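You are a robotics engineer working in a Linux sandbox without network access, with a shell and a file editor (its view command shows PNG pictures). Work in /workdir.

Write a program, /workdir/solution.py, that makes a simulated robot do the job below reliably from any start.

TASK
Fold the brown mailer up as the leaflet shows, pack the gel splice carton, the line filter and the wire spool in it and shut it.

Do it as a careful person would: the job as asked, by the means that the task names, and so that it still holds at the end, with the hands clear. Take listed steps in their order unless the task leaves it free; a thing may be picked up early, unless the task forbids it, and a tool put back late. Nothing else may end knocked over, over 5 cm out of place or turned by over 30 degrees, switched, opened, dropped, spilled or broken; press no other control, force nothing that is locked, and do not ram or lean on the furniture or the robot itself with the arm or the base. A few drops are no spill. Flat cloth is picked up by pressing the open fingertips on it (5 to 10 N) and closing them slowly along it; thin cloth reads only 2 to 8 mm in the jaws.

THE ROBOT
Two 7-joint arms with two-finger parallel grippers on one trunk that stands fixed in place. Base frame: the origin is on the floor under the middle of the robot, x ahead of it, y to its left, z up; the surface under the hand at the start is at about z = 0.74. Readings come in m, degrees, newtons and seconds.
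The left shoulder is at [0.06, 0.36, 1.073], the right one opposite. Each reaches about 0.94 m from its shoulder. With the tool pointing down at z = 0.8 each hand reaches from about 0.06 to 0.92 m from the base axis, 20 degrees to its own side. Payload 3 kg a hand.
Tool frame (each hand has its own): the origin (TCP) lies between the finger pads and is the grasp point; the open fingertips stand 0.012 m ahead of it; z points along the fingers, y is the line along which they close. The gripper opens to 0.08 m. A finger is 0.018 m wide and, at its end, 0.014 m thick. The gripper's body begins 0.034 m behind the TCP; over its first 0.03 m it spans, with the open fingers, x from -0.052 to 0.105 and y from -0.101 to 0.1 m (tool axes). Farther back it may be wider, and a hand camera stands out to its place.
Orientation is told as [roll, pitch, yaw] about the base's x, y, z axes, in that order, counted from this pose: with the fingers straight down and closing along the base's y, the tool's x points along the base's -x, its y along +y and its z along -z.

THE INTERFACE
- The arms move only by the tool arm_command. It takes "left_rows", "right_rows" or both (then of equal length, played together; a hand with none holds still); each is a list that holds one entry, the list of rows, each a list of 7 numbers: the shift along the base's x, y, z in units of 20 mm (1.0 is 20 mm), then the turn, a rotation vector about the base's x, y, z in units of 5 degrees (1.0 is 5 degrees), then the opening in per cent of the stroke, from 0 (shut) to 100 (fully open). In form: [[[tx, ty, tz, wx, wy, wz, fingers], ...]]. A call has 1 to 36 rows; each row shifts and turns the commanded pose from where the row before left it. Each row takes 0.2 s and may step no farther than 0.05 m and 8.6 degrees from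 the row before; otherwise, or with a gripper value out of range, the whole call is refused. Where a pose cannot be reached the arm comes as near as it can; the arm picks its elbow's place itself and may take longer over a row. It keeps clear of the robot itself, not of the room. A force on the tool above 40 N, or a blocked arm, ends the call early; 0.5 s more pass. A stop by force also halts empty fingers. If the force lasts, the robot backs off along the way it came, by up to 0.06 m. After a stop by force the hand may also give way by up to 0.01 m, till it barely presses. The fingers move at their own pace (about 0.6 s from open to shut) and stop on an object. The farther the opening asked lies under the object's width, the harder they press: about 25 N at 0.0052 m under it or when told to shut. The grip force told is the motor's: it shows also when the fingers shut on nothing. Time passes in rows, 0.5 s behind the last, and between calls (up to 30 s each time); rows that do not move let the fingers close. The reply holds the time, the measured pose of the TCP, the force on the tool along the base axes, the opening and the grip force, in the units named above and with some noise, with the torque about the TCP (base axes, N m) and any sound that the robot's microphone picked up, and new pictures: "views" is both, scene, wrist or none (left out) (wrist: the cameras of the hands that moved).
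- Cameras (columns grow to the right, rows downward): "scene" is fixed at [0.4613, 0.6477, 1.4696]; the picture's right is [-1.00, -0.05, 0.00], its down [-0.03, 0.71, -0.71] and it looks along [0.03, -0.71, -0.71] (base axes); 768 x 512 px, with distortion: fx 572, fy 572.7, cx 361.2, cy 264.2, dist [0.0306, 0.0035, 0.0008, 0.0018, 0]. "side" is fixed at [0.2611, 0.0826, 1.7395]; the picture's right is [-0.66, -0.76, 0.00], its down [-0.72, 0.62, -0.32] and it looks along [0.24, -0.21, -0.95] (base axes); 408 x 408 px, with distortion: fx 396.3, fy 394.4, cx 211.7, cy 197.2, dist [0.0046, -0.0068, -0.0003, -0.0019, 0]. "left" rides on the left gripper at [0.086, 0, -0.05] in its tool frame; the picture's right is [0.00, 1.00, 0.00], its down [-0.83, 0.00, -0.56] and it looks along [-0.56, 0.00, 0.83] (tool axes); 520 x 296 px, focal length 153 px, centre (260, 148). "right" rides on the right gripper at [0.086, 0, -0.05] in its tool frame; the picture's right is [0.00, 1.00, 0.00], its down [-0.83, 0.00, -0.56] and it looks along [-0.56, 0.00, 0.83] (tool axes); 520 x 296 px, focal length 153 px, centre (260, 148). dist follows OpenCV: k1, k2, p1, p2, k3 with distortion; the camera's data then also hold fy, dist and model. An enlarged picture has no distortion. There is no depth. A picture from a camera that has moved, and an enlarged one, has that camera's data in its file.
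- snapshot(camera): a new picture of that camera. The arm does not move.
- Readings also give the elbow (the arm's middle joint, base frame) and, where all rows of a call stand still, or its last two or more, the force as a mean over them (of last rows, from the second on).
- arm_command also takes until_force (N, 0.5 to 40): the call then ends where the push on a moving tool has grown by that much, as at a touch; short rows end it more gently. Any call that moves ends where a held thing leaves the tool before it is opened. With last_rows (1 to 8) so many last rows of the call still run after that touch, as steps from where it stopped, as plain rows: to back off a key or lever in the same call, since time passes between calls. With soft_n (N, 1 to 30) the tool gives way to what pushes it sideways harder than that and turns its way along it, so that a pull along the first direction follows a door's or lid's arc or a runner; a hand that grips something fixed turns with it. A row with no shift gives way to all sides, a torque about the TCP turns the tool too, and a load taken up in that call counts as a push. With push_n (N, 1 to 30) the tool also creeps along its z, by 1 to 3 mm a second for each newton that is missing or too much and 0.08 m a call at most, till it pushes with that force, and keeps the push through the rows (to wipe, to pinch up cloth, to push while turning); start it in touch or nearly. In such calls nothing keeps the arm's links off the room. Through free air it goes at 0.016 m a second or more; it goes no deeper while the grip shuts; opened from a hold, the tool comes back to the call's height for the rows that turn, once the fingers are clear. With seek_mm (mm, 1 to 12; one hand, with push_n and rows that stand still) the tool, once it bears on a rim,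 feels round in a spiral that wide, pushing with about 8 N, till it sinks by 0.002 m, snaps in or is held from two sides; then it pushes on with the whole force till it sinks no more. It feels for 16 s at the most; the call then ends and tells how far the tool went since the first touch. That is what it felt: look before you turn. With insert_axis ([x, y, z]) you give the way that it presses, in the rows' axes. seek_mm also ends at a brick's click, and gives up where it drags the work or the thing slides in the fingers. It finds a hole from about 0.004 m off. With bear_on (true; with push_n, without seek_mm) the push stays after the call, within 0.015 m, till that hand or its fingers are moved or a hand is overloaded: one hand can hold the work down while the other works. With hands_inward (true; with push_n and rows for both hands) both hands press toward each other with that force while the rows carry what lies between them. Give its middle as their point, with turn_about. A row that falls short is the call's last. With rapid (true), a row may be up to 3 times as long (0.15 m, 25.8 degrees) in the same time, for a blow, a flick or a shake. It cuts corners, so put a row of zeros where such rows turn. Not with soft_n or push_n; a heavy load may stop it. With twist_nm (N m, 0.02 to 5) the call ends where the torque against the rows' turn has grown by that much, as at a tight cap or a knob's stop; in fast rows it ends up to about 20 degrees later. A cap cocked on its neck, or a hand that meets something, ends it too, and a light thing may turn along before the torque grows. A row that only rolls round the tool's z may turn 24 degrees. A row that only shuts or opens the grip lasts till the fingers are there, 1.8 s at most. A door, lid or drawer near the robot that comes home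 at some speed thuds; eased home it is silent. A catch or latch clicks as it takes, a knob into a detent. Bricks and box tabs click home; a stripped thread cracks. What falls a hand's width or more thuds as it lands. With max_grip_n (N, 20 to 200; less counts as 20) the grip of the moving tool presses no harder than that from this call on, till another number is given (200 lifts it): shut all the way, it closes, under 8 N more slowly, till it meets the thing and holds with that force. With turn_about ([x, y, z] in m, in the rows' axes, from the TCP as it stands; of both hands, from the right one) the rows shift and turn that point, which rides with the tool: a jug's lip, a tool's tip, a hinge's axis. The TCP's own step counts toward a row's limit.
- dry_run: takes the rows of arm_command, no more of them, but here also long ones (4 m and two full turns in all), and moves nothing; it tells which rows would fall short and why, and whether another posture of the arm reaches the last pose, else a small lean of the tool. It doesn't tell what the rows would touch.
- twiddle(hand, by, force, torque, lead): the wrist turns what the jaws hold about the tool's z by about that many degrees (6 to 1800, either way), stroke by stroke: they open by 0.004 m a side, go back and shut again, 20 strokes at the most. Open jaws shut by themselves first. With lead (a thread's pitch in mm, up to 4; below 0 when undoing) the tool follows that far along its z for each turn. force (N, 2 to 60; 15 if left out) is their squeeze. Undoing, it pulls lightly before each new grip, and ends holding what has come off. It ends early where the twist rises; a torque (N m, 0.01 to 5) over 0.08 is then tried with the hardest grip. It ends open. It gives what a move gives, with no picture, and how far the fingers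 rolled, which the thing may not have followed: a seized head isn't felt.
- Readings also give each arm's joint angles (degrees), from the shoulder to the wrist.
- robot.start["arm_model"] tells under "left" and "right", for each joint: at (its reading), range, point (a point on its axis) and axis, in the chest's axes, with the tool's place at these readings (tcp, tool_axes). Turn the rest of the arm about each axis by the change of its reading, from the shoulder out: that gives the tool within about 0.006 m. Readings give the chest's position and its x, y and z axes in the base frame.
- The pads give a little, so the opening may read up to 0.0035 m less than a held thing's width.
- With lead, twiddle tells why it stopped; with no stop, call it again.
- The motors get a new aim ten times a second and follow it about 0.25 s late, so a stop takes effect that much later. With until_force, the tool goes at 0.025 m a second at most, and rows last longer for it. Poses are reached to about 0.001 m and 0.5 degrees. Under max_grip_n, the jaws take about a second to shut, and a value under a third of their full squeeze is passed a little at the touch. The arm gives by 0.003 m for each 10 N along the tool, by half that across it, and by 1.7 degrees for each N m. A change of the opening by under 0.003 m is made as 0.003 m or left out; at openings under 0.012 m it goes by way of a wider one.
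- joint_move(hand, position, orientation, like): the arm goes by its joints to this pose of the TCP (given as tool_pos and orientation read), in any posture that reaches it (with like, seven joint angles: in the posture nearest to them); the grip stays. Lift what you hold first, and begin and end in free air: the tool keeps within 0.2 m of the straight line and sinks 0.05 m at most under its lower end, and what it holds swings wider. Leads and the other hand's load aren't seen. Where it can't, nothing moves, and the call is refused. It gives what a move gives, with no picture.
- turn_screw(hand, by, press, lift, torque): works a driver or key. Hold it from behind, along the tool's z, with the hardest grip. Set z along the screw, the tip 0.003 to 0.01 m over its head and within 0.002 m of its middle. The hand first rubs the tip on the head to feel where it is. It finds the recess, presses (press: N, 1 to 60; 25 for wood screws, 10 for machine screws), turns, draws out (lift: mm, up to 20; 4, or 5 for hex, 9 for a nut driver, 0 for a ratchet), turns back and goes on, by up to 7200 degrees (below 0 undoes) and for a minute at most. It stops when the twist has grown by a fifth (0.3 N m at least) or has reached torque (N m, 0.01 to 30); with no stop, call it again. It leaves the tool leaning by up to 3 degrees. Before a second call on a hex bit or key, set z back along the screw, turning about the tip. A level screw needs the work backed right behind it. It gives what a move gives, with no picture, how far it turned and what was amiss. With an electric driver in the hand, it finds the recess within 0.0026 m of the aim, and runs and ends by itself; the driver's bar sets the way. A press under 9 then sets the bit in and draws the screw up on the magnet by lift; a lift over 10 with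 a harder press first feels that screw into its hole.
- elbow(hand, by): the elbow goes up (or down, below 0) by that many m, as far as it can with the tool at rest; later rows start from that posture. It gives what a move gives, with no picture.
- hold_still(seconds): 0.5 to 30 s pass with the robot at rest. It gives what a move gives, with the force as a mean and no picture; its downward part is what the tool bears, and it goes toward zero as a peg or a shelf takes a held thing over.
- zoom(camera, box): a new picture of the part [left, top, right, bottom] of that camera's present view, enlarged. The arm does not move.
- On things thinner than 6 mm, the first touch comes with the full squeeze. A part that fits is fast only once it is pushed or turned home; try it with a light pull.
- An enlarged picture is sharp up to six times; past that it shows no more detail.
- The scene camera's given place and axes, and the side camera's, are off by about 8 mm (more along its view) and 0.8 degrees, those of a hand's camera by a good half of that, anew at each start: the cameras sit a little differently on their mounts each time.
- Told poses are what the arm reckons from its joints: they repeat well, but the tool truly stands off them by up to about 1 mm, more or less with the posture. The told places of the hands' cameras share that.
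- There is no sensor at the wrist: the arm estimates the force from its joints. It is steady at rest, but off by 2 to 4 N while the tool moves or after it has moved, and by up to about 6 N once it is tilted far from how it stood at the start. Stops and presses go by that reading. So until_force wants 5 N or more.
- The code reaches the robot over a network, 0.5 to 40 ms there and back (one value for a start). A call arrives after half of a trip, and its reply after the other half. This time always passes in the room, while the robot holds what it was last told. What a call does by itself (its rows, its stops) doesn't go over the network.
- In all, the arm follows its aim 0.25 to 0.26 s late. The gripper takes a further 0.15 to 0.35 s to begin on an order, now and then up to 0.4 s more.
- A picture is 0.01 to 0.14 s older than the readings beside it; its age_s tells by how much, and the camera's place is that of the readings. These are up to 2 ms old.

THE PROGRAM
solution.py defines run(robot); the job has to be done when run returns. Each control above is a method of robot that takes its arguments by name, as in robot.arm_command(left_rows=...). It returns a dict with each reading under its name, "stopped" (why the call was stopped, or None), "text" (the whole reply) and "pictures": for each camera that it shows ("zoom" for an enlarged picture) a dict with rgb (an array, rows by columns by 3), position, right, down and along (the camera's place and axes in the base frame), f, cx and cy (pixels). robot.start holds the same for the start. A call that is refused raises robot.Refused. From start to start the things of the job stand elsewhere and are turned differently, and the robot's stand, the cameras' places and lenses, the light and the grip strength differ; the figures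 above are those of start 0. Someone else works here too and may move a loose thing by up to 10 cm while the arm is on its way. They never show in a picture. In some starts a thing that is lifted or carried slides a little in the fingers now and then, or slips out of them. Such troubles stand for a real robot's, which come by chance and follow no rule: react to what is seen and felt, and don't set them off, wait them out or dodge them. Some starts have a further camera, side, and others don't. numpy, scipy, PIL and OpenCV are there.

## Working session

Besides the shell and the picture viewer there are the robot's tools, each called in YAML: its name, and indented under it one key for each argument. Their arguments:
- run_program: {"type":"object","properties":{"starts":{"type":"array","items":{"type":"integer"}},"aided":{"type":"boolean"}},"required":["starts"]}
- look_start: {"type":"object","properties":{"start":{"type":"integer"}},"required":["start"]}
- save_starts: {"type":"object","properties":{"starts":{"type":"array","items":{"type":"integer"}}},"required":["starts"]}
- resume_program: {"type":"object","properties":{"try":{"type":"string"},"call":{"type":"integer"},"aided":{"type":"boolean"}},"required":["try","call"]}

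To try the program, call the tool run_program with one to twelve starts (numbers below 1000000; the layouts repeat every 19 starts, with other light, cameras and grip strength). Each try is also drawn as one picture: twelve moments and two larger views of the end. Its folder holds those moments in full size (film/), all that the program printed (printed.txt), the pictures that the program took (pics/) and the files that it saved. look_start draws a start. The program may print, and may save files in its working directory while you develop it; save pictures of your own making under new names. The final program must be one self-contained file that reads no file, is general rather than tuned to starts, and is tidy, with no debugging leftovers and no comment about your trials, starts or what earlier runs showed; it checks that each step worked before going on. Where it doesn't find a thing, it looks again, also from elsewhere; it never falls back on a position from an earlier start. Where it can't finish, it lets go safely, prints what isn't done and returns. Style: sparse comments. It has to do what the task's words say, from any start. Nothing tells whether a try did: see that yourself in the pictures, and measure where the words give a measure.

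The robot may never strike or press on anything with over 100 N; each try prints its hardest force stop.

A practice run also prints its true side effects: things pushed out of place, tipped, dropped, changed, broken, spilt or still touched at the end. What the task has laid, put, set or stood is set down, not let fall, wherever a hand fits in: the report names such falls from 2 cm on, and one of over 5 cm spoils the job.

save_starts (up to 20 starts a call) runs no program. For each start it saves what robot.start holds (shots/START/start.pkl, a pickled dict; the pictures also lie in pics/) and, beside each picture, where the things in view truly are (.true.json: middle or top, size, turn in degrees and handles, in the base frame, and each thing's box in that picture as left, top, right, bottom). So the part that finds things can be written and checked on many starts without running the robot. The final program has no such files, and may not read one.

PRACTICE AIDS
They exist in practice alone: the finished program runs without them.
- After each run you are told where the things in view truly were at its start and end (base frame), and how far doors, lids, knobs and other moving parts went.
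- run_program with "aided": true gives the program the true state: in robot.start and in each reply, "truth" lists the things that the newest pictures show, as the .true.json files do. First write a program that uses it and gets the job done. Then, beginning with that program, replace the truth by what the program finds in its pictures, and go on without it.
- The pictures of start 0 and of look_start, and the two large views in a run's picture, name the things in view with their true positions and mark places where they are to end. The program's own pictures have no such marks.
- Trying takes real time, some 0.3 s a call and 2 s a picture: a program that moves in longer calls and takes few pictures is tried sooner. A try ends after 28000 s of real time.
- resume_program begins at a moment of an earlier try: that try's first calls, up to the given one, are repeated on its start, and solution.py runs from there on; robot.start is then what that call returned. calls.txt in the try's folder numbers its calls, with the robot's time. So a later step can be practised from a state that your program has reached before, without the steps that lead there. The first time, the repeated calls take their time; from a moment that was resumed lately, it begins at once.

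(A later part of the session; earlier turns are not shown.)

```bash
cd /workdir && cat src/e_fold.py src/f_job.py
```

```text
def front_wall(angle):
    """Directions up along the front wall and toward its inner face."""
    return blend(-Y, Z, angle), blend(Z, Y, angle)


FRONT_HINGE = np.array([0, -51.5, 1.5])
BACK_HINGE = np.array([0, 51.5, 1.5])
SIDE_HINGE = np.array([88.3, 0, 1.5])
LID_HINGE = np.array([0, 53.0, 68.4])


class Folder(Placer):
    """The single moves of the job."""

    def withdraw(self, hand, by):
        """Draws the hand back along its fingers and takes it to its own side."""
        out, rest = backed(self.arms.aim[hand], by), self.rest(hand)
        self.arms.go(hand, out, step=25)
        self.arms.travel({hand: [Pose((out.p + rest.p) / 2 * [1, 1, 0] + rest.p * Z, out.R), rest]})

    def pinch(self, hand, grasp, what):
        arms = self.arms
        arms.travel({hand: [shifted(backed(grasp, 50), 60 * Z), backed(grasp, 50)]})
        arms.go(hand, grasp, step=15)
        self.close_on(hand, what)

    def close_on(self, hand, what):
        self.arms.grip(hand, 0)
        if not 1.5 < self.arms.width(hand) < 5:
            raise Trouble('the %s is not in the fingers' % what)

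    def let_go(self, hand, gap):
        self.arms.grip(hand, gap)
        self.withdraw(hand, 50)

    def raise_front_wall(self):
        """One hand pins the base; the other scoops the overhanging wall up and bends it well over."""
        arms, box = self.arms, self.box
        hold = box.tips((-45, 22, 11), blend(Z, Y, 26), Y, 24)

        def finger(y, z, lean):
            up, camera = blend(Z, -Y, lean), blend(-Y, -Z, lean)
            return box.tips(np.array([55, y, z]) + 9 * camera, up, camera, 0)

        def behind(angle, r=57, lean=30):
            along, inward = front_wall(angle)
            return finger(*(FRONT_HINGE + r * along - 1.5 * inward)[1:], lean)

        self.use('left')
        arms.travel({'left': [shifted(hold, 120 * box.axes[:, 0] * -1 + 150 * Z), shifted(hold, 60 * Z)]})
        arms.travel({'right': [finger(-140, 100, 15)]})
        arms.move({'left': [hold], 'right': [finger(-132, 20, 15)]}, step=15)
        arms.press('left', 26)
        arms.go('right', finger(-130, -14, 15), finger(-118, -14, 15), step=8)
        arms.go('right', finger(-114.5, -7, 15), finger(-113, 0, 16), behind(10, 61, 20), behind(20, 59, 25), step=4)
        arms.go('right', *[behind(a) for a in steps(20, 130, 8)], *[behind(a) for a in steps(130, 148, 2)])
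        arms.wait(10)
        arms.go('right', *[behind(a) for a in steps(148, 70, 8)])
        arms.go('left', backed(arms.aim['left'], 40), step=15)
        self.withdraw('right', 40)
        self.withdraw('left', 60)

    def on_front_wall(self, box, hand, angle, lean=30, gap=None):
        along, _ = front_wall(angle)
        return box.side(hand).pose(FRONT_HINGE + 50 * X + 58 * along, blend(along, X, lean), X, gap)

    def take_front_wall(self, hand, lean=30):
        self.pinch(hand, self.on_front_wall(self.box, hand, self.folds['front'], lean, 36), 'front wall')

    def slide_to_work(self, hand):
        frame = self.table.frame
        work = Frame(frame.point((self.goal.real, self.depth, 0)), frame.axes)
        self.arms.go(hand, self.on_front_wall(work, hand, self.folds['front']), step=6, swing=2)
        self.box = work

    def tilted(self, hand, angle, pivot=88.3):
        """The mailer's frame with that hand's side lifted."""
        s = SIDE[hand]
        return self.box.turned(np.array([-s * pivot, 0, 0]), -s * angle * Y)

    def fold_back_ear(self, hand):
        """The holder tilts the blank so that a finger gets under the ear."""
        arms, box, holder = self.arms, self.box.side(hand), OTHER[hand]
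        pivot = 88 if self.done(holder + ' back ear') else 127

        def hold(tilt):
            return self.on_front_wall(self.tilted(hand, tilt, pivot), holder, 88)

        def finger(x, z, lean, tilt=0):
            up, camera = blend(Z, X, lean), blend(X, -Z, lean)
            return box.tips(box.local(self.tilted(hand, tilt, pivot).side(hand).point((x, 86, z))) + 9 * camera, up, camera, 0)

        def behind(angle, reach, lean, tilt=0):
            return finger(85 + reach * cos(angle) + 1.5 * sin(angle), 1.5 + reach * sin(angle) - 1.5 * cos(angle), lean, tilt)

        arms.travel({hand: [finger(150, 130, 20)]})
        arms.go(holder, hold(0), *[hold(t) for t in steps(0, 11, 3)], step=6, swing=3)
        arms.go(hand, finger(146, 20, 20, 11), finger(146, -16, 20, 11), finger(133, -16, 20, 11), step=12)
        lift = [finger(128, -8, 20, 9), finger(125, 0, 20, 7), behind(12, 39, 20, 5), behind(24, 37, 20, 2), behind(36, 36, 20)]
        arms.move({hand: lift, holder: [hold(t) for t in (9, 7, 5, 2, 0)]}, step=5)
        arms.go(hand, *[behind(a, 36, max(0, 20 - (a - 36) / 4)) for a in steps(36, 154, 8)])
        arms.wait(5)
        arms.go(hand, *[behind(a, 36, 0) for a in steps(154, 70, 12)])
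        arms.go(hand, backed(arms.aim[hand], 60))

    def fold_front_ear(self, hand):
        arms, wall = self.arms, 83
        along, inward = front_wall(wall)

        def behind(angle, r=42):
            ear, face = blend(X, inward, angle), blend(-inward, X, angle)
            clear = 1.5 + 9 * abs(face @ X) + 14 * abs(face @ inward)
            return self.box.side(hand).tips(FRONT_HINGE + 85 * X + r * along + 32 * ear + clear * face, along, X, 0)

        arms.go(OTHER[hand], self.on_front_wall(self.box, OTHER[hand], wall), step=4)
        arms.travel({hand: [behind(-20, 110)]})
        arms.go(hand, behind(-20), step=20)
        arms.go(hand, *[behind(a) for a in steps(-20, 162, 10)])
        arms.wait(5)
        arms.go(hand, *[behind(a) for a in steps(162, 70, 14)], behind(70, 110))

    def on_lid_corner(self, box, hand, wall, lid, gap=None):
        along = blend(Y, Z, wall + lid)
        corner = BACK_HINGE + 66.9 * blend(Y, Z, wall) + 89 * along + 72 * X
        return box.side(hand).pose(corner, blend(along, X, 55), X, gap)

    def raise_back_wall(self):
        """The right hand tilts the blank by its front wall; the left takes the lid's corner and stands it up."""
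        arms = self.arms

        def front(tilt):
            return self.on_front_wall(self.tilted('left', tilt), 'right', 86, lean=0)

        def lid(tilt, wall, gap=None):
            return self.on_lid_corner(self.tilted('left', tilt), 'left', wall, -max(4 * wall / 89, wall - 76), gap)

        grasp = lid(35, 0, 80)
        arms.travel({'left': [shifted(backed(grasp, 50), 60 * Z)]})
        arms.go('right', *[front(t) for t in steps(0, 35, 4)], step=8, swing=4)
        arms.go('left', backed(grasp, 50), step=25)
        arms.go('left', grasp, step=15)
        self.close_on('left', 'lid')
        way = [(35 * (1 - t), 46 * t) for t in steps(0, 1, 0.1)] + [(0, w) for w in steps(46, 99, 4)]
        arms.move({'right': [front(t) for t, _ in way], 'left': [lid(*state) for state in way]}, step=12, swing=5)
        arms.lean_on('left', 24)
        self.let_go('right', 36)

    def take_lid_corner(self, hand):
        self.pinch(hand, self.on_lid_corner(self.box, hand, self.folds['back'], self.folds.get('lid', 0), 50), 'lid')

    def roll_side(self, hand):
        """Rolls the side over the ears while the other hand holds the lid's corner."""
        arms, box, holder = self.arms, self.box.side(hand), OTHER[hand]
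        held, clicks = arms.aim[holder], arms.clicks

        def hold(tilt):
            lifted = self.tilted(hand, tilt)
            return Pose(lifted.point(self.box.local(held.p)), lifted.axes @ self.box.axes.T @ held.R)

        def tips(x, z, roll, gap=0):
            return box.tips((x, -5, z), blend(Z, X, roll), -Y, gap)

        def astride(outer, inner, roll, reach, gap=None):
            """One finger bears on the inner wall, reach from its hinge; the angles are from the table."""
            hinge = SIDE_HINGE + 66.9 * blend(X, Z, outer) + 6.9 * blend(X, Z, (outer + inner) / 2)
            across, face = blend(X, -Z, roll), blend(X, Z, inner - 90)
            pad = hinge + reach * blend(X, Z, inner) + 1.5 * face + 14 * across * (across @ face > 0)
            if gap is None:
                outside = blend(X, Z, outer - 90)
                top = SIDE_HINGE + 68.4 * blend(X, Z, outer) + 1.5 * outside
                gap = max((outside @ (top - pad)) / (outside @ across), (top - pad) @ across)
            return tips(*(pad + gap / 2 * across)[::2], roll, gap)

        arms.travel({hand: [tips(262, 110, 20)]})
        if self.folds.get(hand + ' outer', 0) > 9:
            arms.go(hand, tips(258, 10, 20), step=20)
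            arms.go(hand, tips(232, 10, 20), tips(228, 24, 22), tips(222, 40, 24), step=6)
        else:
            arms.go(holder, hold(3), hold(6), step=5, swing=2)
            arms.go(hand, tips(258, 14, 20), step=20)
            arms.go(hand, tips(238, 14, 20), step=8)
            arms.move({hand: [tips(232, 26, 22), tips(226, 38, 24)], holder: [hold(3), hold(0)]}, step=5)
            arms.lean_on(holder, 18)
        arms.go(hand, tips(210, 60, 26), astride(25, 75, 30, 54, 0), step=12)
        for state in ((45, 100, 40, 54, 40), (53, 120, 45, 54, 70), (60, 140, 52, 54), (70, 160, 50, 52), (80, 178, 44, 50),
                      (86, 195, 35, 48), (88, 212, 26, 46), (90, 228, 14, 43), (90, 236, -2, 41), (90, 242, -18, 40),
                      (90, 256, -18, 35), (90, 270, -18, 31), (90, 270, -9, 31)):
            arms.insist(hand, astride(*state), STILL, STILL, step=10, swing=4, until_force=18)
        self.seat(hand, tips(84.5, 38, 0, 9.5), clicks)
        self.let_go(holder, 50)
        arms.grip(hand, 32)
        arms.go(hand, tips(84.5, 100, 0, 32), step=20)
        self.withdraw(hand, 20)

    def seat(self, hand, clamp, clicks):
        """Squeezes the rolled side and presses its top down with the gripper's body till the tab clicks."""
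        arms, holder = self.arms, OTHER[hand]
        for attempt in range(4):
            arms.insist(hand, clamp, *[STILL] * 5, step=10)
            if attempt:
                arms.go(holder, shifted(arms.aim[holder], -5 * self.box.axes[:, 1]), step=2)
                arms.lean_on(holder, 22)
            arms.grip(hand, 13)
            arms.lean_on(hand, 28, 10)
            arms.lean_on(hand, 28, 10, gap=9.5)
            if arms.clicks > clicks:
                return
            arms.grip(hand, 14)
            arms.insist(hand, clamp._replace(gap=14), step=5)
        raise Trouble('the %s tab does not click' % hand)

    def put_in(self, part, hold, x, floor):
        """Carries the held part low to the mailer's side, lifts it over the wall and lowers it as far as the hand fits."""
        arms, box, hand = self.arms, self.box, hold.hand
        aside, level = SIDE[hand] * 280, max(-20, box.local(arms.aim[hand].p)[1])
        x_axis = self.places[part].axes @ hold.R[:, 0]
        shift = (self.places[part].axes @ hold.p) @ x_axis

        def tips(x, y, z):
            return box.tips((x, y, z), Z, -Y)

        y = -8 - np.clip(shift, -8, 8)
        arms.go(hand, shifted(arms.aim[hand], 12 * Z), shifted(arms.aim[hand], 28 * Z), step=12)
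        for way in ([tips(aside, level, 36), tips(aside, -20, 36)], [tips(aside * 0.8, -20, 90), tips(x, -20, 90)]):
            if not self.still_held(hand):
                break
            arms.travel({hand: way})
        if self.still_held(hand):
            arms.go(hand, tips(x, y, 88), tips(x, y, 40), step=20)
            arms.go(hand, tips(x, y, max(25.5, floor + 8.5)), step=4, until_force=8)
            arms.grip(hand, part.width + 7)
            arms.go(hand, tips(x, y, 60), tips(x, -20, 95), step=20)
        arms.travel({hand: [tips(aside, -20, max(120, box.local(arms.aim[hand].p)[2])), self.rest(hand)]})

    def on_tuck(self, hand, lid=0, tuck=0, gap=None):
        along = blend(Z, -Y, lid + tuck)
        at = LID_HINGE + 99.6 * blend(Z, -Y, lid) + 42 * along + 60 * X
        return self.box.side(hand).pose(at, blend(along, X, 65), X, gap)

    def fold_wings_and_tuck(self, hand):
        """The other hand holds the lid by the tuck flap, and bends that along with the second wing."""
        arms, holder = self.arms, OTHER[hand]

        def pad(x, ahead, gap=44):
            return self.box.side(hand).tips(LID_HINGE + [x, gap / 2 - ahead, 55], blend(Z, X, 72), X, gap)

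        self.pinch(holder, self.on_tuck(holder, -1, 0, 50), 'tuck flap')
        arms.bear_down(holder, 8)
        arms.travel({hand: [shifted(pad(170, -30), 60 * Z), pad(170, -30)]})
        arms.go(hand, pad(122, -28), step=20)
        arms.go(hand, *[pad(80 + 44 * cos(a), 44 * sin(a) - 12) for a in steps(0, 90, 10)], step=10)
        arms.go(hand, pad(64, 30, 38), pad(52, 26, 30), step=8)
        arms.go(hand, pad(50, 18, 21), STILL, pad(50, 11.5, 14), STILL, STILL)
        arms.wait(5)
        if self.done(holder + ' wing'):
            arms.go(holder, *[self.on_tuck(holder, 0, t) for t in steps(0, 88, 6)])
            arms.wait(3)
            arms.go(holder, *[self.on_tuck(holder, 0, t) for t in steps(88, 55, 6)])
        arms.go(hand, pad(52, 26, 34), STILL, pad(80, 32), pad(130, 32), step=12)
        self.withdraw(hand, 20)
        self.let_go(holder, 50)

    def steady(self, hand):
        at = self.box.side(hand).tips((90.5, -12, 76), blend(Z, X, 42), X, 50)
        self.arms.travel({hand: [shifted(at, 50 * Z + 30 * SIDE[hand] * self.box.axes[:, 0])]})
        self.arms.go(hand, at, step=15)
        self.arms.go(hand, shifted(at, -14 * Z), step=1.5, until_force=6)
        self.arms.bear_down(hand, 18)

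    def shut_lid(self, hand):
        arms, box, hinge = self.arms, self.box.side(hand), LID_HINGE - 1.5 * Y

        def astride(lid, tuck, gap=58):
            """The front fingertip bears on the tuck flap, the rear one on the lid."""
            along = blend(Z, -Y, lid)
            front = hinge + 99.6 * along + 38 * blend(Z, -Y, lid + tuck) + 1.5 * blend(Y, Z, lid + tuck)
            root = hinge + 1.5 * blend(Y, Z, lid) - front
            rear = front + root - along * (root @ along + np.sqrt(gap ** 2 - root @ root + (root @ along) ** 2))
            return box.tips((front + rear) / 2, np.cross(X, rear - front), X, gap)

        def on_lid(lid, lean, gap=78):
            touch = hinge + 46 * blend(Z, -Y, lid) + 1.5 * blend(Y, Z, lid)
            return box.tips(touch - gap / 2 * blend(Y, -Z, lean), blend(Z, Y, lean), X, gap)

        self.steady(OTHER[hand])
        first = astride(0, 46)
        arms.travel({hand: [shifted(backed(first, 40), 40 * Z), backed(first, 40)]})
        states = ((0, 46), (10, 55), (20, 65), (30, 75), (38, 85), (43, 98), (46, 110), (53, 111), (60, 111), (64, 109))
        arms.go(hand, *[astride(*state) for state in states], step=5, swing=3)
        for state in ((67, 6, 70), (73, 10), (80, 12), (87, 12)):
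            arms.insist(hand, on_lid(*state), step=6, swing=4)
        arms.go(hand, shifted(arms.aim[hand], -12 * Z), step=1.5, until_force=8)
        arms.bear_down(hand, 12)
        arms.wait(10)
        arms.go(hand, backed(arms.aim[hand], 80), step=10)
        self.withdraw(hand, 10)
        self.withdraw(OTHER[hand], 40)


class Job(Folder):
    """The steps of the job, each checked before the next."""

    def front(self):
        self.place_blank()
        self.raise_front_wall()
        return not self.locate('left', made={'front': 84})

    def ears(self, hand):
        holder = OTHER[hand]
        self.take_front_wall(holder)
        self.slide_to_work(holder)
        self.locate(hand)
        if not self.folds.get(hand + ' back ear'):
            self.fold_back_ear(hand)
        if not self.folds.get(hand + ' front ear'):
            self.fold_front_ear(hand)
        self.withdraw(hand, 20)
        self.let_go(holder, 36)
        return not self.locate(hand, made={hand + ' back ear': 91, hand + ' front ear': 91})

    def back(self):
        self.use('right')
        self.take_front_wall('right', lean=0)
        self.locate('left')
        self.raise_back_wall()
        self.folds.update({'right outer': 15, 'right wing': 8, 'lid': -12})
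        return not self.locate('right', made={'back': 89})

    def side(self, hand):
        first = not self.done(OTHER[hand] + ' outer')
        if not first:
            self.use(OTHER[hand])
            self.take_lid_corner(OTHER[hand])
            self.locate(hand)
            self.arms.bear_down(OTHER[hand], 6)
        self.roll_side(hand)
        self.folds.update({hand + ' front ear': 90, hand + ' back ear': 90, 'lid': -3})
        return not self.locate(hand, made={hand + ' outer': 90, hand + ' top': 90, hand + ' inner': 90})

    def pack(self, part, x, floor):
        hold = self.take(part)
        self.put_in(part, hold, x, floor)
        view = self.look(hold.hand, self.box.side(hold.hand).point((-100, 0, 40)), 90)
        self.report(view, Fit(self.box, self.folds, 0), [])
        del self.places[part]
        return True

    def wing(self, hand):
        self.use(OTHER[hand])
        self.locate(OTHER[hand])
        made = {hand + ' wing': 96, **({'tuck': 47} if self.done(OTHER[hand] + ' wing') else {})}
        self.fold_wings_and_tuck(hand)
        return not self.locate(hand, made=made)

    def shut(self):
        self.use('right')
        self.shut_lid('left')
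        return not self.locate('left', made={'lid': 90, 'tuck': 90})

    def steps(self):
        return [('raise the front wall', self.front), ('fold in the right ears', self.ears, 'right'),
                ('fold in the left ears', self.ears, 'left'), ('raise the back wall', self.back),
                ('lock the right side', self.side, 'right'), ('lock the left side', self.side, 'left'),
                ('pack the carton', self.pack, CARTON, 22, 3), ('pack the filter', self.pack, FILTER, -26, 3),
                ('pack the spool', self.pack, SPOOL, 22, 20),
                ('fold in the right wing', self.wing, 'right'), ('fold in the left wing', self.wing, 'left'), ('shut the lid', self.shut)]
```

```bash
cd /workdir && cat dev/hook.py dev/mk dev/lg dev/exp.py
```

```text
import pickle, traceback
np.set_printoptions(precision=1, suppress=True, linewidth=200, legacy='1.25')
def things(r): return {t['name'].replace('brown mailer ', ''): t for t in r.get('truth') or []}
NAMES = {'front': 'front wall', 'back': 'back wall', 'lid': 'lid', 'tuck': 'tuck flap'}
for h in HANDS: NAMES.update({h + ' front ear': h + ' front ear', h + ' back ear': h + ' back ear', h + ' wing': h + ' lid wing', h + ' outer': h + ' outer wall', h + ' top': h + ' wall top', h + ' inner': h + ' inner wall'})
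def short(n): return ''.join(w[0] for w in n.split()).upper() if ' ' in n else n
class Spy:
    def __init__(s, r): s.r = r; s.start = r.start; s.Refused = r.Refused; s.n = 0; s.T = {}; s.cams = None
    def __getattr__(s, k):
        def f(**kw):
            out = getattr(s.r, k)(**kw); s.n += 1
            if k == 'zoom': s.T = things(out); s.pic = out['pictures']['zoom']
            if out.get('stopped') and 'grown' not in out['stopped'] and 'touch' not in out['stopped']: LOG.append(f"   ! {s.n} {out['stopped'][11:64]}")
            for l in out['text'].split('\n'):
                if 'heard' in l: LOG.append(f'   ! {s.n} {l[:80]}')
            if k == 'arm_command' and s.cams: s.trace(out, kw)
            return out
        return f
    def trace(s, out, kw):
        T = {}
        for c in s.cams.split(): T.update(things(s.r.snapshot(camera=c))); s.n += 1
        m = T.get('brown mailer'); b = s.job.box; e = ''
        if m: e = 'box %s %.1f t%.0f' % (b.local(np.array(m['centre']) * 1000).round().astype(int), wrap(m['yaw'] - b.yaw), m.get('tilt', 0))
        f = ' '.join('%s=%.0f' % (short(n), T[t]['now']) for n, t in NAMES.items() if abs(T.get(t, {}).get('now', 0)) > 2 and not ('wing' in n and T[t]['now'] < 12) and not (('ear' in n or 'outer' in n) and abs(T[t]['now'] - 91) < 4))
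        h = ' '.join('%s%s w%.1f/%.0f F%s' % (h[0], b.local(np.array(out[h + '_tool_pos']) * 1000).round().astype(int), out[h + '_width'] * 1000, out[h + '_grasp_force'], (np.array(out[h + '_contact_force']) @ b.axes).round().astype(int)) for h in HANDS)
        log('    .%d' % s.n, h, e, f)
LOG = []
def log(*a): LOG.append(' '.join(' '.join(map(str, a)).replace('[ ', '[').replace('array', '').split())); open('log.txt', 'w').write('\n'.join(LOG))
class Dev(Job):
    def report(s, view, fit, undone):
        T = s.robot.T; m = T.get('brown mailer'); e = ''
        if m: e = 'err %s %.1f' % (-fit.box.local(np.array(m['centre']) * 1000)[:2], wrap(fit.box.yaw - m['yaw']))
        f = ' '.join('%s=%.0f' % (short(n), a) + ('/%.0f' % T[NAMES[n]]['now'] if 'now' in T.get(NAMES[n], {}) else '') for n, a in fit.folds.items() if a and a != 90)
        log('  %d seen' % s.robot.n, s.table.frame.local(fit.box.origin)[:2], '%.1f a%.2f m%d' % (wrap(fit.box.yaw - s.table.frame.yaw), fit.agree, view.misfit(fit.box, fit.folds)), e, f, undone or '')
        pickle.dump((s.robot.pic, view.mount, view.clear, fit.box.origin, fit.box.axes, fit.folds, T), open('v%03d.pkl' % s.robot.n, 'wb'))
    def push(s, p): log('  push', p.hand, np.round(p.finger[0]), np.round(p.poses[-1][0]), round(np.degrees(p.poses[-1][1]))); super().push(p)
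    def park(s, p, b): a = s.table.frame.local(s.places[p].origin); super().park(p, b); log('  park', p.name, a[:2], s.table.frame.local(s.places[p].origin)[:2])
    def spot(s, p, views, near=None):
        ok = super().spot(p, views, near); t = s.robot.T.get(p.name)
        log('  %d spot' % s.robot.n, p.name, ok and (s.places[p].origin[:2], s.places[p].q), t and ok and (s.places[p].origin - np.array(t['centre']) * 1000)[:2]); return ok
    def dump(s, name):
        s.arms.wait(0.5); log('##', s.robot.n, name, 't%.0f' % s.arms.last['time_s'])
        state = {k: v for k, v in s.__dict__.items() if k not in ('robot', 'arms') and not callable(v)}
        open('state%03d.txt' % s.robot.n, 'w').write(repr(pack_state((state, s.arms.aim, s.arms.clicks, s.robot.n))))
def pack_state(x):
    if isinstance(x, Part): return ('P', PARTS.index(x))
    if isinstance(x, (Frame, Eye)): return ('O', type(x).__name__, pack_state(x.__dict__))
    if isinstance(x, tuple): return ('T', type(x).__name__, [pack_state(v) for v in x])
    if isinstance(x, dict): return ('D', [(pack_state(k), pack_state(v)) for k, v in x.items()])
    if isinstance(x, np.ndarray): return ('A', x.tolist())
    return ('V', x.item() if isinstance(x, np.generic) else x)
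def load_state(x):
    k = x[0]
    if k == 'P': return PARTS[x[1]]
    if k == 'O': o = object.__new__(globals()[x[1]]); o.__dict__.update(load_state(x[2])); return o
    if k == 'T': v = [load_state(i) for i in x[2]]; return tuple(v) if x[1] == 'tuple' else globals()[x[1]](*v)
    if k == 'D': return {load_state(a): load_state(b) for a, b in x[1]}
    return np.array(x[1]) if k == 'A' else x[1]
def run(robot):
    j = Dev(Spy(robot)); j.robot.job = j
    def traced(f, cams):
        def g(*a, **k):
            old = j.robot.cams; j.robot.cams = cams.replace('H', str(a[0]) if a else '').replace('O', OTHER.get(a[0], '') if a and isinstance(a[0], str) else '')
            try: return f(*a, **k)
            finally: j.robot.cams = old
        return g
    for name, cams in (TRACE or {}).items(): setattr(j, name, traced(getattr(j, name), cams))
    try:
        if STATE:
            d, j.arms.aim, j.arms.clicks, j.robot.n = load_state(STATE); j.__dict__.update(d); j.arms.unsure = set()
        else:
            j.set_up(); log('table', j.table[1:], j.table.frame.origin[0].round(1), j.goal, j.depth, [e.mount for e in j.eyes.values()]); j.dump('-> 0')
        if 'exp' in globals(): exp(j, j.arms)
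        for i, (name, step, *args) in list(enumerate(j.steps()))[FIRST:LAST + 1]:
            if not step(*args): raise Trouble('failed: ' + name)
            j.dump(f'{name} -> {i + 1}')
        log('DONE')
    except Exception as e:
        log('TROUBLE', j.robot.n, repr(e), [f'{f.name}:{f.lineno}' for f in traceback.extract_tb(e.__traceback__)][1:])
    print(LOG[-1])
#!/bin/bash
# mk FIRST LAST [run call]
cd /workdir; S=None; [ -n "$3" ] && S=$(cat runs/$(printf %03d $3)_*${5}/state$(printf %03d $4).txt)
(cat src/[a-f]_*.py dev/hook.py ${EXP:+dev/exp.py}; echo "FIRST,LAST=$1,$2"; echo "STATE=$S"; echo "TRACE=${TRACE:-None}") > solution.py; python3 -m py_compile solution.py 2>&1 | cut -c1-200 && python3 dev/names.py
#!/bin/bash
cd /workdir; if [ -z "$1" ] || [ "$1" = - ]; then d=$(ls -d runs/* | tail -1); else d=$(ls -d runs/$(printf %03d $1)_*$2 | head -1); fi; echo $d; cat $d/log.txt; echo

def exp(j, a):
    j.box = Frame([433.4167054918178, 26.497858767171415, 740.0], np.array([[0.0021797874008536913, 0.9999976242606217, 0.0], [-0.9999976242606216, 0.0021797874008536904, 0.0], [0.0, 0.0, 1.0]])); j.folds = {'front': 85.40083038830731, 'right back ear': 90.61721358739554, 'right front ear': 93.71398379578352, 'left back ear': 91.72801818583604, 'left front ear': 92.84716103554699, 'right outer': 16.00667996147597, 'right wing': 9.053187181177602, 'lid': -13.54398063030306, 'back': 90.2782856966765}
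    a.aim = {h: a.measured(h)._replace(gap=g) for h, g in (('left', 0), ('right', 9.5))}; j.robot.n = 154
    hand = 'right'; box = j.box.side(hand)
    def tips(x, z, roll, gap=0): return box.tips((x, -5, z), blend(Z, X, roll), -Y, gap)
    j.robot.cams = 'right'
    a.grip(hand, 14)
    a.go(hand, tips(84.5, 24, 0, 14), step=2, until_force=6)
    a.go(hand, Pose(gap=0), STILL, STILL)
    a.lean_on(hand, 28, 8, gap=0)
    a.lean_on(hand, 28, 8, gap=14)
```

```bash
cd /workdir && dev/lg 60 | cut -c1-260; ls runs | tail -20; cat start0/pics/000_left.json | head -30
```

```text
runs/060_start8
.156 l[-65 73 157] w2.7/30 F[2 4 22] r[84 -5 50] w14.4/2 F[0 -1 1] box [2 -4 2] -0.1 t0 front=85 back=85 lid=-8 RT=74 RI=97
   ! 157 row 5 (right hand): the force on the tool changed by 
.158 l[-65 73 157] w2.7/30 F[2 5 26] r[85 -5 46] w15.2/4 F[-1 0 0] box [1 -5 2] -0.1 t0 front=85 back=85 lid=-8 RT=76 RI=96
.160 l[-66 73 156] w2.7/30 F[2 5 25] r[86 -5 46] w9.0/30 F[2 -1 1] box [1 -5 2] -0.1 t0 front=85 back=84 lid=-8 RT=69 RI=111
.162 l[-66 73 156] w2.7/30 F[1 6 24] r[86 -5 46] w9.4/30 F[9 -8 27] box [1 -5 1] -0.1 t0 front=85 back=84 lid=-7 RT=77 RI=103
   ! 163 heard: click
.164 l[-66 72 156] w2.7/31 F[-1 3 23] r[83 -4 35] w15.2/3 F[3 -6 30] box [1 -5 1] -0.1 t0 front=88 back=86 lid=-9 RT=92 RI=88
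DONE
050_start12
052_start2
053_start2
053_start4
054_start4
055_start0
055_start1
055_start11
055_start14
055_start2
055_start3
055_start5
055_start7
055_start8
055_start9
056_start8
057_start8
058_start8
059_start8
060_start8
{"position": [0.516, 0.1867, 1.0539], "right": [-0.0008, 1.0, 0.0001], "down": [0.8263, 0.0006, 0.5633], "along": [0.5633, 0.0006, -0.8263], "f": 153.2, "cx": 260.0, "cy": 148.0, "age_s": 0.112}
```

```bash
cd /workdir && dev/lg 55 start7 | cut -c1-240; ls runs/055_start7 runs/055_start7/pics | head -80
```

```text
runs/055_start7
13 spot gel splice carton (([482.7, -223.6]), (0.75, 0.96)) [1.7 0.4]
13 spot line filter (([631. , -99.3]), (0.72, 0.85)) [-0. -1.3]
13 spot wire spool (([673. , 366.7]), (0.93, 0.91)) [2. -2.3]
table (-436, 308) 336.0 (-25+103j) 104.01576340861374 [([-2.6, 0.2, -7.3, -0.3, 0. , 0.2]), ([-0.6, 1.1, -4.6, -0.1, 0.1, 0.1])]
## 14 -> 0 t21
16 spot gel splice carton (([481. , -224.8]), (0.71, 0.96)) [-0. -0.8]
28 spot gel splice carton (([655.6, -255.1]), (0.79, 0.97)) [-0.4 -1.1]
park gel splice carton [223.2 147.3] [254.2 320.3]
31 seen [-125.6 153.8] 7.0 a0.97 m70 err [0.7 -0.9] -0.2
34 spot line filter (([631.5, -99.6]), (0.75, 0.8)) [0.5 -1.6]
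46 spot line filter (([754.8, -186.3]), (0.78, 0.8)) [-1.2 -1.3]
park line filter [98.6 295.3] [185.3 419.3]
49 seen [-125.6 154. ] 7.0 a0.98 m66 err [0.7 -0.8] -0.2
push left (-290+216j) (13+142j) 6
57 seen [ 3. 141.3] 0.3 a0.99 m21 err [0.4 -1.7] 0.1
push right (157+224j) (-65+127j) 1
65 seen [-62.8 133.6] 1.1 a0.99 m136 err [2.5 -0.3] -0.1
push left (-98+430j) (-58+105j) 0
73 seen [-61.9 104.4] 0.3 a0.96 m65 err [0.4 -1.4] 0.1
push left (-217+186j) (-33+99j) 0
80 seen [-34.5 100.3] -0.6 a0.98 m141 err [0.8 -0.6] 0.2
   ! 85 stopped in row 6 (left hand): the force on the tool changed by as much as was asked; the c
99 seen [-32.8 101.7] 0.1 a0.91 m131 err [1.4 -0.2] -0.1 front=85/85
## 100 raise the front wall -> 1 t176
106 seen [-24.8 105.8] -0.2 a0.93 m24 err [0.5 0.9] -0.3 front=85/85
127 seen [-24.4 107.2] -0.3 a0.95 m225 err [0.9 0.3] -0.5 front=83/83 RBE=91/89 RFE=92/94
## 128 fold in the right ears -> 2 t233
134 seen [-26. 104.1] -0.2 a0.95 m99 err [0.3 -0.8] -0.4 front=83/83 RBE=90/89 RFE=92/94
155 seen [-24.9 104.4] -0.5 a0.96 m176 err [1.3 -0.5] -0.7 front=83/83 RBE=91 RFE=94/94 LBE=91/90 LFE=91/92
## 156 fold in the left ears -> 3 t289
162 seen [-25.4 104. ] -0.7 a0.97 m75 err [0.8 0.1] 0.1 front=83/83 RBE=92/89 RFE=94/94 LBE=92/90 LFE=92/92
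175 seen [-30.3 96.3] -1.0 a0.73 m711 err [-0. 0.4] -0.2 front=86/85 RBE=91/89 RFE=93 LBE=92/90 LFE=93/92 back=79/78 lid=6/7
## 176 raise the back wall -> 4 t326
   ! 195 stopped in row 5 (right hand): the held thing left the tool; the commanded pose is now the
.198 l[-68. 69.6 158.4] w2.6 F[1. -0. 2.] r[85.3 -5.7 49.7] w9.9 F[-1. -1. 0.] box [0.1 -3.4 2. ] 1.2 t0 front=85 back=77 lid=8 RFE=90 RBE=90 RW=9 RO=90 RT=56 RI=121
.200 l[-70.1 58.4 159.2] w2.9 F[-2. 4. 2.] r[85.8 -6.8 49.8] w9.9 F[1. -4. 1.] box [0.2 -7.4 2. ] 3.2 t0 front=85 back=78 lid=10 RFE=90 RBE=90 RW=9 RO=90 RT=58 RI=121
.202 l[-70. 57.7 159.1] w2.9 F[-3. 3. 2.] r[85.4 -3.8 38.3] w10.4 F[8. -5. 28.] box [0.2 -8.4 2. ] 3.2 t0 front=85 back=78 lid=9 RFE=90 RBE=90 RW=9 RO=90 RT=58 RI=120
   ! 203 stopped in row 2 (right hand): the held thing left the tool; the commanded pose is now the
.204 l[-70. 58.2 159. ] w2.9 F[1. 2. 1.] r[85.4 -5.7 38.4] w9.0 F[-0. -4. 4.] box [0.2 -9.4 2. ] 2.2 t0 front=85 back=78 lid=8 RFE=90 RBE=90 RW=9 RO=90 RT=59 RI=120
.206 l[-70.2 57.9 159.1] w2.9 F[1. 1. 0.] r[84.7 -3. 38.7] w10.7 F[3. -4. 8.] box [0.2 -9.4 2. ] 2.2 t0 front=85 back=78 lid=8 RFE=90 RBE=90 RW=9 RO=90 RT=58 RI=120
.208 l[-71.3 55.2 159.2] w2.9 F[1. 3. 1.] r[84.3 -3. 38.6] w10.4 F[1. -3. 7.] box [-0.8 -10.4 2. ] 3.2 t0 front=85 back=79 lid=9 RFE=90 RBE=90 RW=9 RO=90 RT=59 RI=120
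.210 l[-71.1 54.6 159.3] w2.9 F[0. 2. 2.] r[84.1 -2.6 38. ] w10.7 F[5. -8. 28.] box [-0.8 -10.4 2. ] 3.2 t0 front=85 back=79 lid=8 RFE=90 RBE=90 RW=9 RO=90 RT=63 RI=116
.212 l[-71. 54.6 159. ] w2.9 F[-0. 2. 1.] r[84.4 -2.9 38. ] w10.4 F[4. -5. 16.] box [-0.8 -10.4 2. ] 3.2 t0 front=85 back=79 lid=8 RFE=90 RBE=90 RW=9 RO=90 RT=63 RI=116
.214 l[-71.4 51.9 159.7] w2.9 F[-1. 3. 2.] r[84.2 -2.9 38. ] w10.1 F[4. -4. 16.] box [-0.7 -11.4 2. ] 3.2 t0 front=85 back=80 lid=8 RFE=90 RBE=90 RW=9 RO=90 RT=64 RI=116
.216 l[-71.3 51.2 160. ] w2.9 F[-1. 2. 2.] r[84.1 -2.8 37.3] w10.7 F[5. -8. 29.] box [-0.7 -11.4 2. ] 3.2 t0 front=85 back=80 lid=7 RFE=90 RBE=90 RW=9 RO=90 RT=69 RI=111
.218 l[-71.1 51.2 159.9] w2.9 F[-1. 1. 2.] r[84.4 -3.1 37.4] w10.4 F[3. -5. 17.] box [-0.7 -11.4 2. ] 3.2 t0 front=85 back=80 lid=7 RFE=90 RBE=90 RW=9 RO=90 RT=69 RI=111
.220 l[-71.4 48.3 160.2] w2.9 F[-2. 3. 2.] r[84.3 -3.1 37.4] w10.4 F[3. -5. 17.] box [-0.7 -11.4 2. ] 4.2 t0 front=85 back=81 lid=8 RFE=90 RBE=90 RW=9 RO=90 RT=69 RI=111
.222 l[-71.3 47.4 160.5] w2.9 F[-2. 2. 3.] r[84.1 -2.8 36.6] w11.0 F[4. -8. 29.] box [-0.7 -11.4 2. ] 4.2 t0 front=85 back=82 lid=7 RFE=90 RBE=90 RW=9 RO=90 RT=78 RI=102
   ! 223 heard: click
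.224 l[-70.6 46.5 160.1] w2.9 F[-1. -1. 3.] r[85.1 -2.9 35.9] w10.4 F[2. -5. 13.] box [ 0.3 -11.4 2. ] 3.2 t0 front=88 back=85 RFE=90 RBE=90 RW=4 RO=90 RT=83 RI=97
234 seen [-29.7 88.8] 2.1 a0.87 m388 err [0.5 0.9] -0.1 front=89 RBE=91/89 RFE=93/89 LBE=92 LFE=93 back=87 lid=-0/0
## 235 lock the right side -> 5 t398
240 seen [-27.5 87.8] 2.5 a0.94 m39 err [2.8 -0.3] 0.3 front=89/88 RBE=91/89 RFE=93/89 LBE=93 LFE=93 back=88/87 lid=-1/-0
   ! 261 stopped in row 3 (left hand): the held thing left the tool; the commanded pose is now the 
   ! 263 stopped in row 5 (left hand): the held thing left the tool; the commanded pose is now the 
.264 l[-85.7 -5.5 50.1] w9.6 F[1. 1. -1.] r[70.7 60.4 157.5] w2.9 F[-2. 1. 2.] box [-0.8 -1.8 2. ] 0.7 t0 front=89 back=87 LFE=90 LBE=90 LO=90 LT=75 LI=105 RW=3
.266 l[-85. -4.5 50. ] w9.6 F[-1. -0. -0.] r[71.2 60.5 157.8] w2.9 F[-1. 2. 3.] box [0.2 -0.8 2. ] 0.7 t0 front=89 back=87 LFE=90 LBE=90 LO=90 LT=75 LI=105 RW=3
.268 l[-85. -4.5 50. ] w9.6 F[-1. 0. -0.] r[71.2 60.5 157.8] w2.9 F[-1. 1. 3.] box [0.2 -0.8 2. ] 0.7 t0 front=89 back=87 LFE=90 LBE=90 LO=90 LT=75 LI=105 RW=3
   ! 269 heard: click
.270 l[-84.4 -3.6 35.4] w9.9 F[-6. -3. 26.] r[71.1 60.1 158. ] w2.9 F[0. 2. 3.] box [0.2 0.2 2. ] 0.7 t0 front=89 back=89 lid=-2 LFE=90 LBE=90 LO=90 LT=92 LI=88 RW=3
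280 seen [-23.3 87.2] 3.1 a0.97 m45 err [1.9 -0.8] -0.1 front=90 RBE=91 RFE=93 LBE=93/89 LFE=93/89 back=90/89 lid=-2/-1
## 281 lock the left side -> 6 t463
284 spot gel splice carton (([655.6, -254.8]), (0.78, 0.97)) [-0.4 -0.8]
298 seen [-23.3 87.2] 3.1 a0.00 m790 err [1.9 -0.8] -0.1 front=90/89 RBE=91 RFE=93 LBE=93 LFE=93 back=90/89 lid=-2/-1
## 299 pack the carton -> 7 t490
301 spot line filter (([754.8, -186.3]), (0.88, 0.83)) [-1.2 -1.3]
315 seen [-23.3 87.2] 3.1 a0.00 m1700 err [1.9 -0.8] -0.1 front=90/89 RBE=91 RFE=93 LBE=93 LFE=93 back=90/89 lid=-2/-1
## 316 pack the filter -> 8 t520
319 spot wire spool (([671. , 367.9]), (0.8, 0.98)) [-0. -1.1]
333 seen [-23.3 87.2] 3.1 a0.00 m1228 err [1.9 -0.8] -0.1 front=90/89 RBE=91 RFE=93 LBE=93 LFE=93 back=90/89 lid=-2/-1
## 334 pack the spool -> 9 t548
336 seen [-23.8 86.8] 3.0 a0.98 m703 err [1.4 -1.2] -0.1 front=90 RBE=91 RFE=93 LBE=93/89 LFE=93/89 back=90/89 lid=-2/-1
356 seen [-25. 89.] 2.7 a0.97 m500 err [0.3 1. ] -0.4 front=90/90 RBE=91/90 RFE=93/90 LBE=93 LFE=93 back=90 lid=-1/-1 RW=94/95
## 357 fold in the right wing -> 10 t590
359 seen [-24.9 88.8] 2.8 a0.96 m497 err [0.4 0.8] -0.4 front=90/90 RBE=91/90 RFE=93/90 LBE=93 LFE=93 back=90 lid=-1/-1 RW=93/95
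381 seen [-24.1 95.8] 4.1 a0.98 m333 err [2.2 -0.3] -0.0 front=91 RBE=91 RFE=93 LBE=93/90 LFE=93/90 back=91/90 lid=1/1 RW=93/94 LW=95/95 tuck=44/46
## 382 fold in the left wing -> 11 t641
   ! 398 stopped in row 6 (left hand): the force on the tool changed by as much as was asked; the c
411 seen [-28.6 90.2] 6.5 a0.99 m0 err [2.5 -1.1] 0.4 front=90/89 RBE=91 RFE=93 LBE=93/90 LFE=93/89 back=91/91 lid=86/92 RW=93 LW=95/94 tuck=90/88
## 412 shut the lid -> 12 t701
DONE
runs/055_start7:
calls.txt
film
film.png
log.txt
pics
printed.txt
solution.py
state014.txt
state100.txt
state128.txt
state156.txt
state176.txt
state235.txt
state281.txt
state299.txt
state316.txt
state334.txt
state357.txt
state382.txt
state412.txt
v031.pkl
v049.pkl
v057.pkl
v065.pkl
v073.pkl
v080.pkl
v099.pkl
v106.pkl
v127.pkl
v134.pkl
v155.pkl
v162.pkl
v175.pkl
v234.pkl
v240.pkl
v280.pkl
v298.pkl
v315.pkl
v333.pkl
v336.pkl
v356.pkl
v359.pkl
v381.pkl
v411.pkl

runs/055_start7/pics:
000_left.json
000_left.png
000_right.json
000_right.png
000_scene.json
000_scene.png
000_side.json
000_side.png
002_zoom.json
002_zoom.png
003_zoom.json
003_zoom.png
007_zoom.json
007_zoom.png
009_zoom.json
009_zoom.png
013_zoom.json
013_zoom.png
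016_zoom.json
016_zoom.png
020_zoom.json
020_zoom.png
022_zoom.json
022_zoom.png
034_zoom.json
034_zoom.png
038_zoom.json
038_zoom.png
041_zoom.json
041_zoom.png
044_zoom.json
044_zoom.png
056_zoom.json
```

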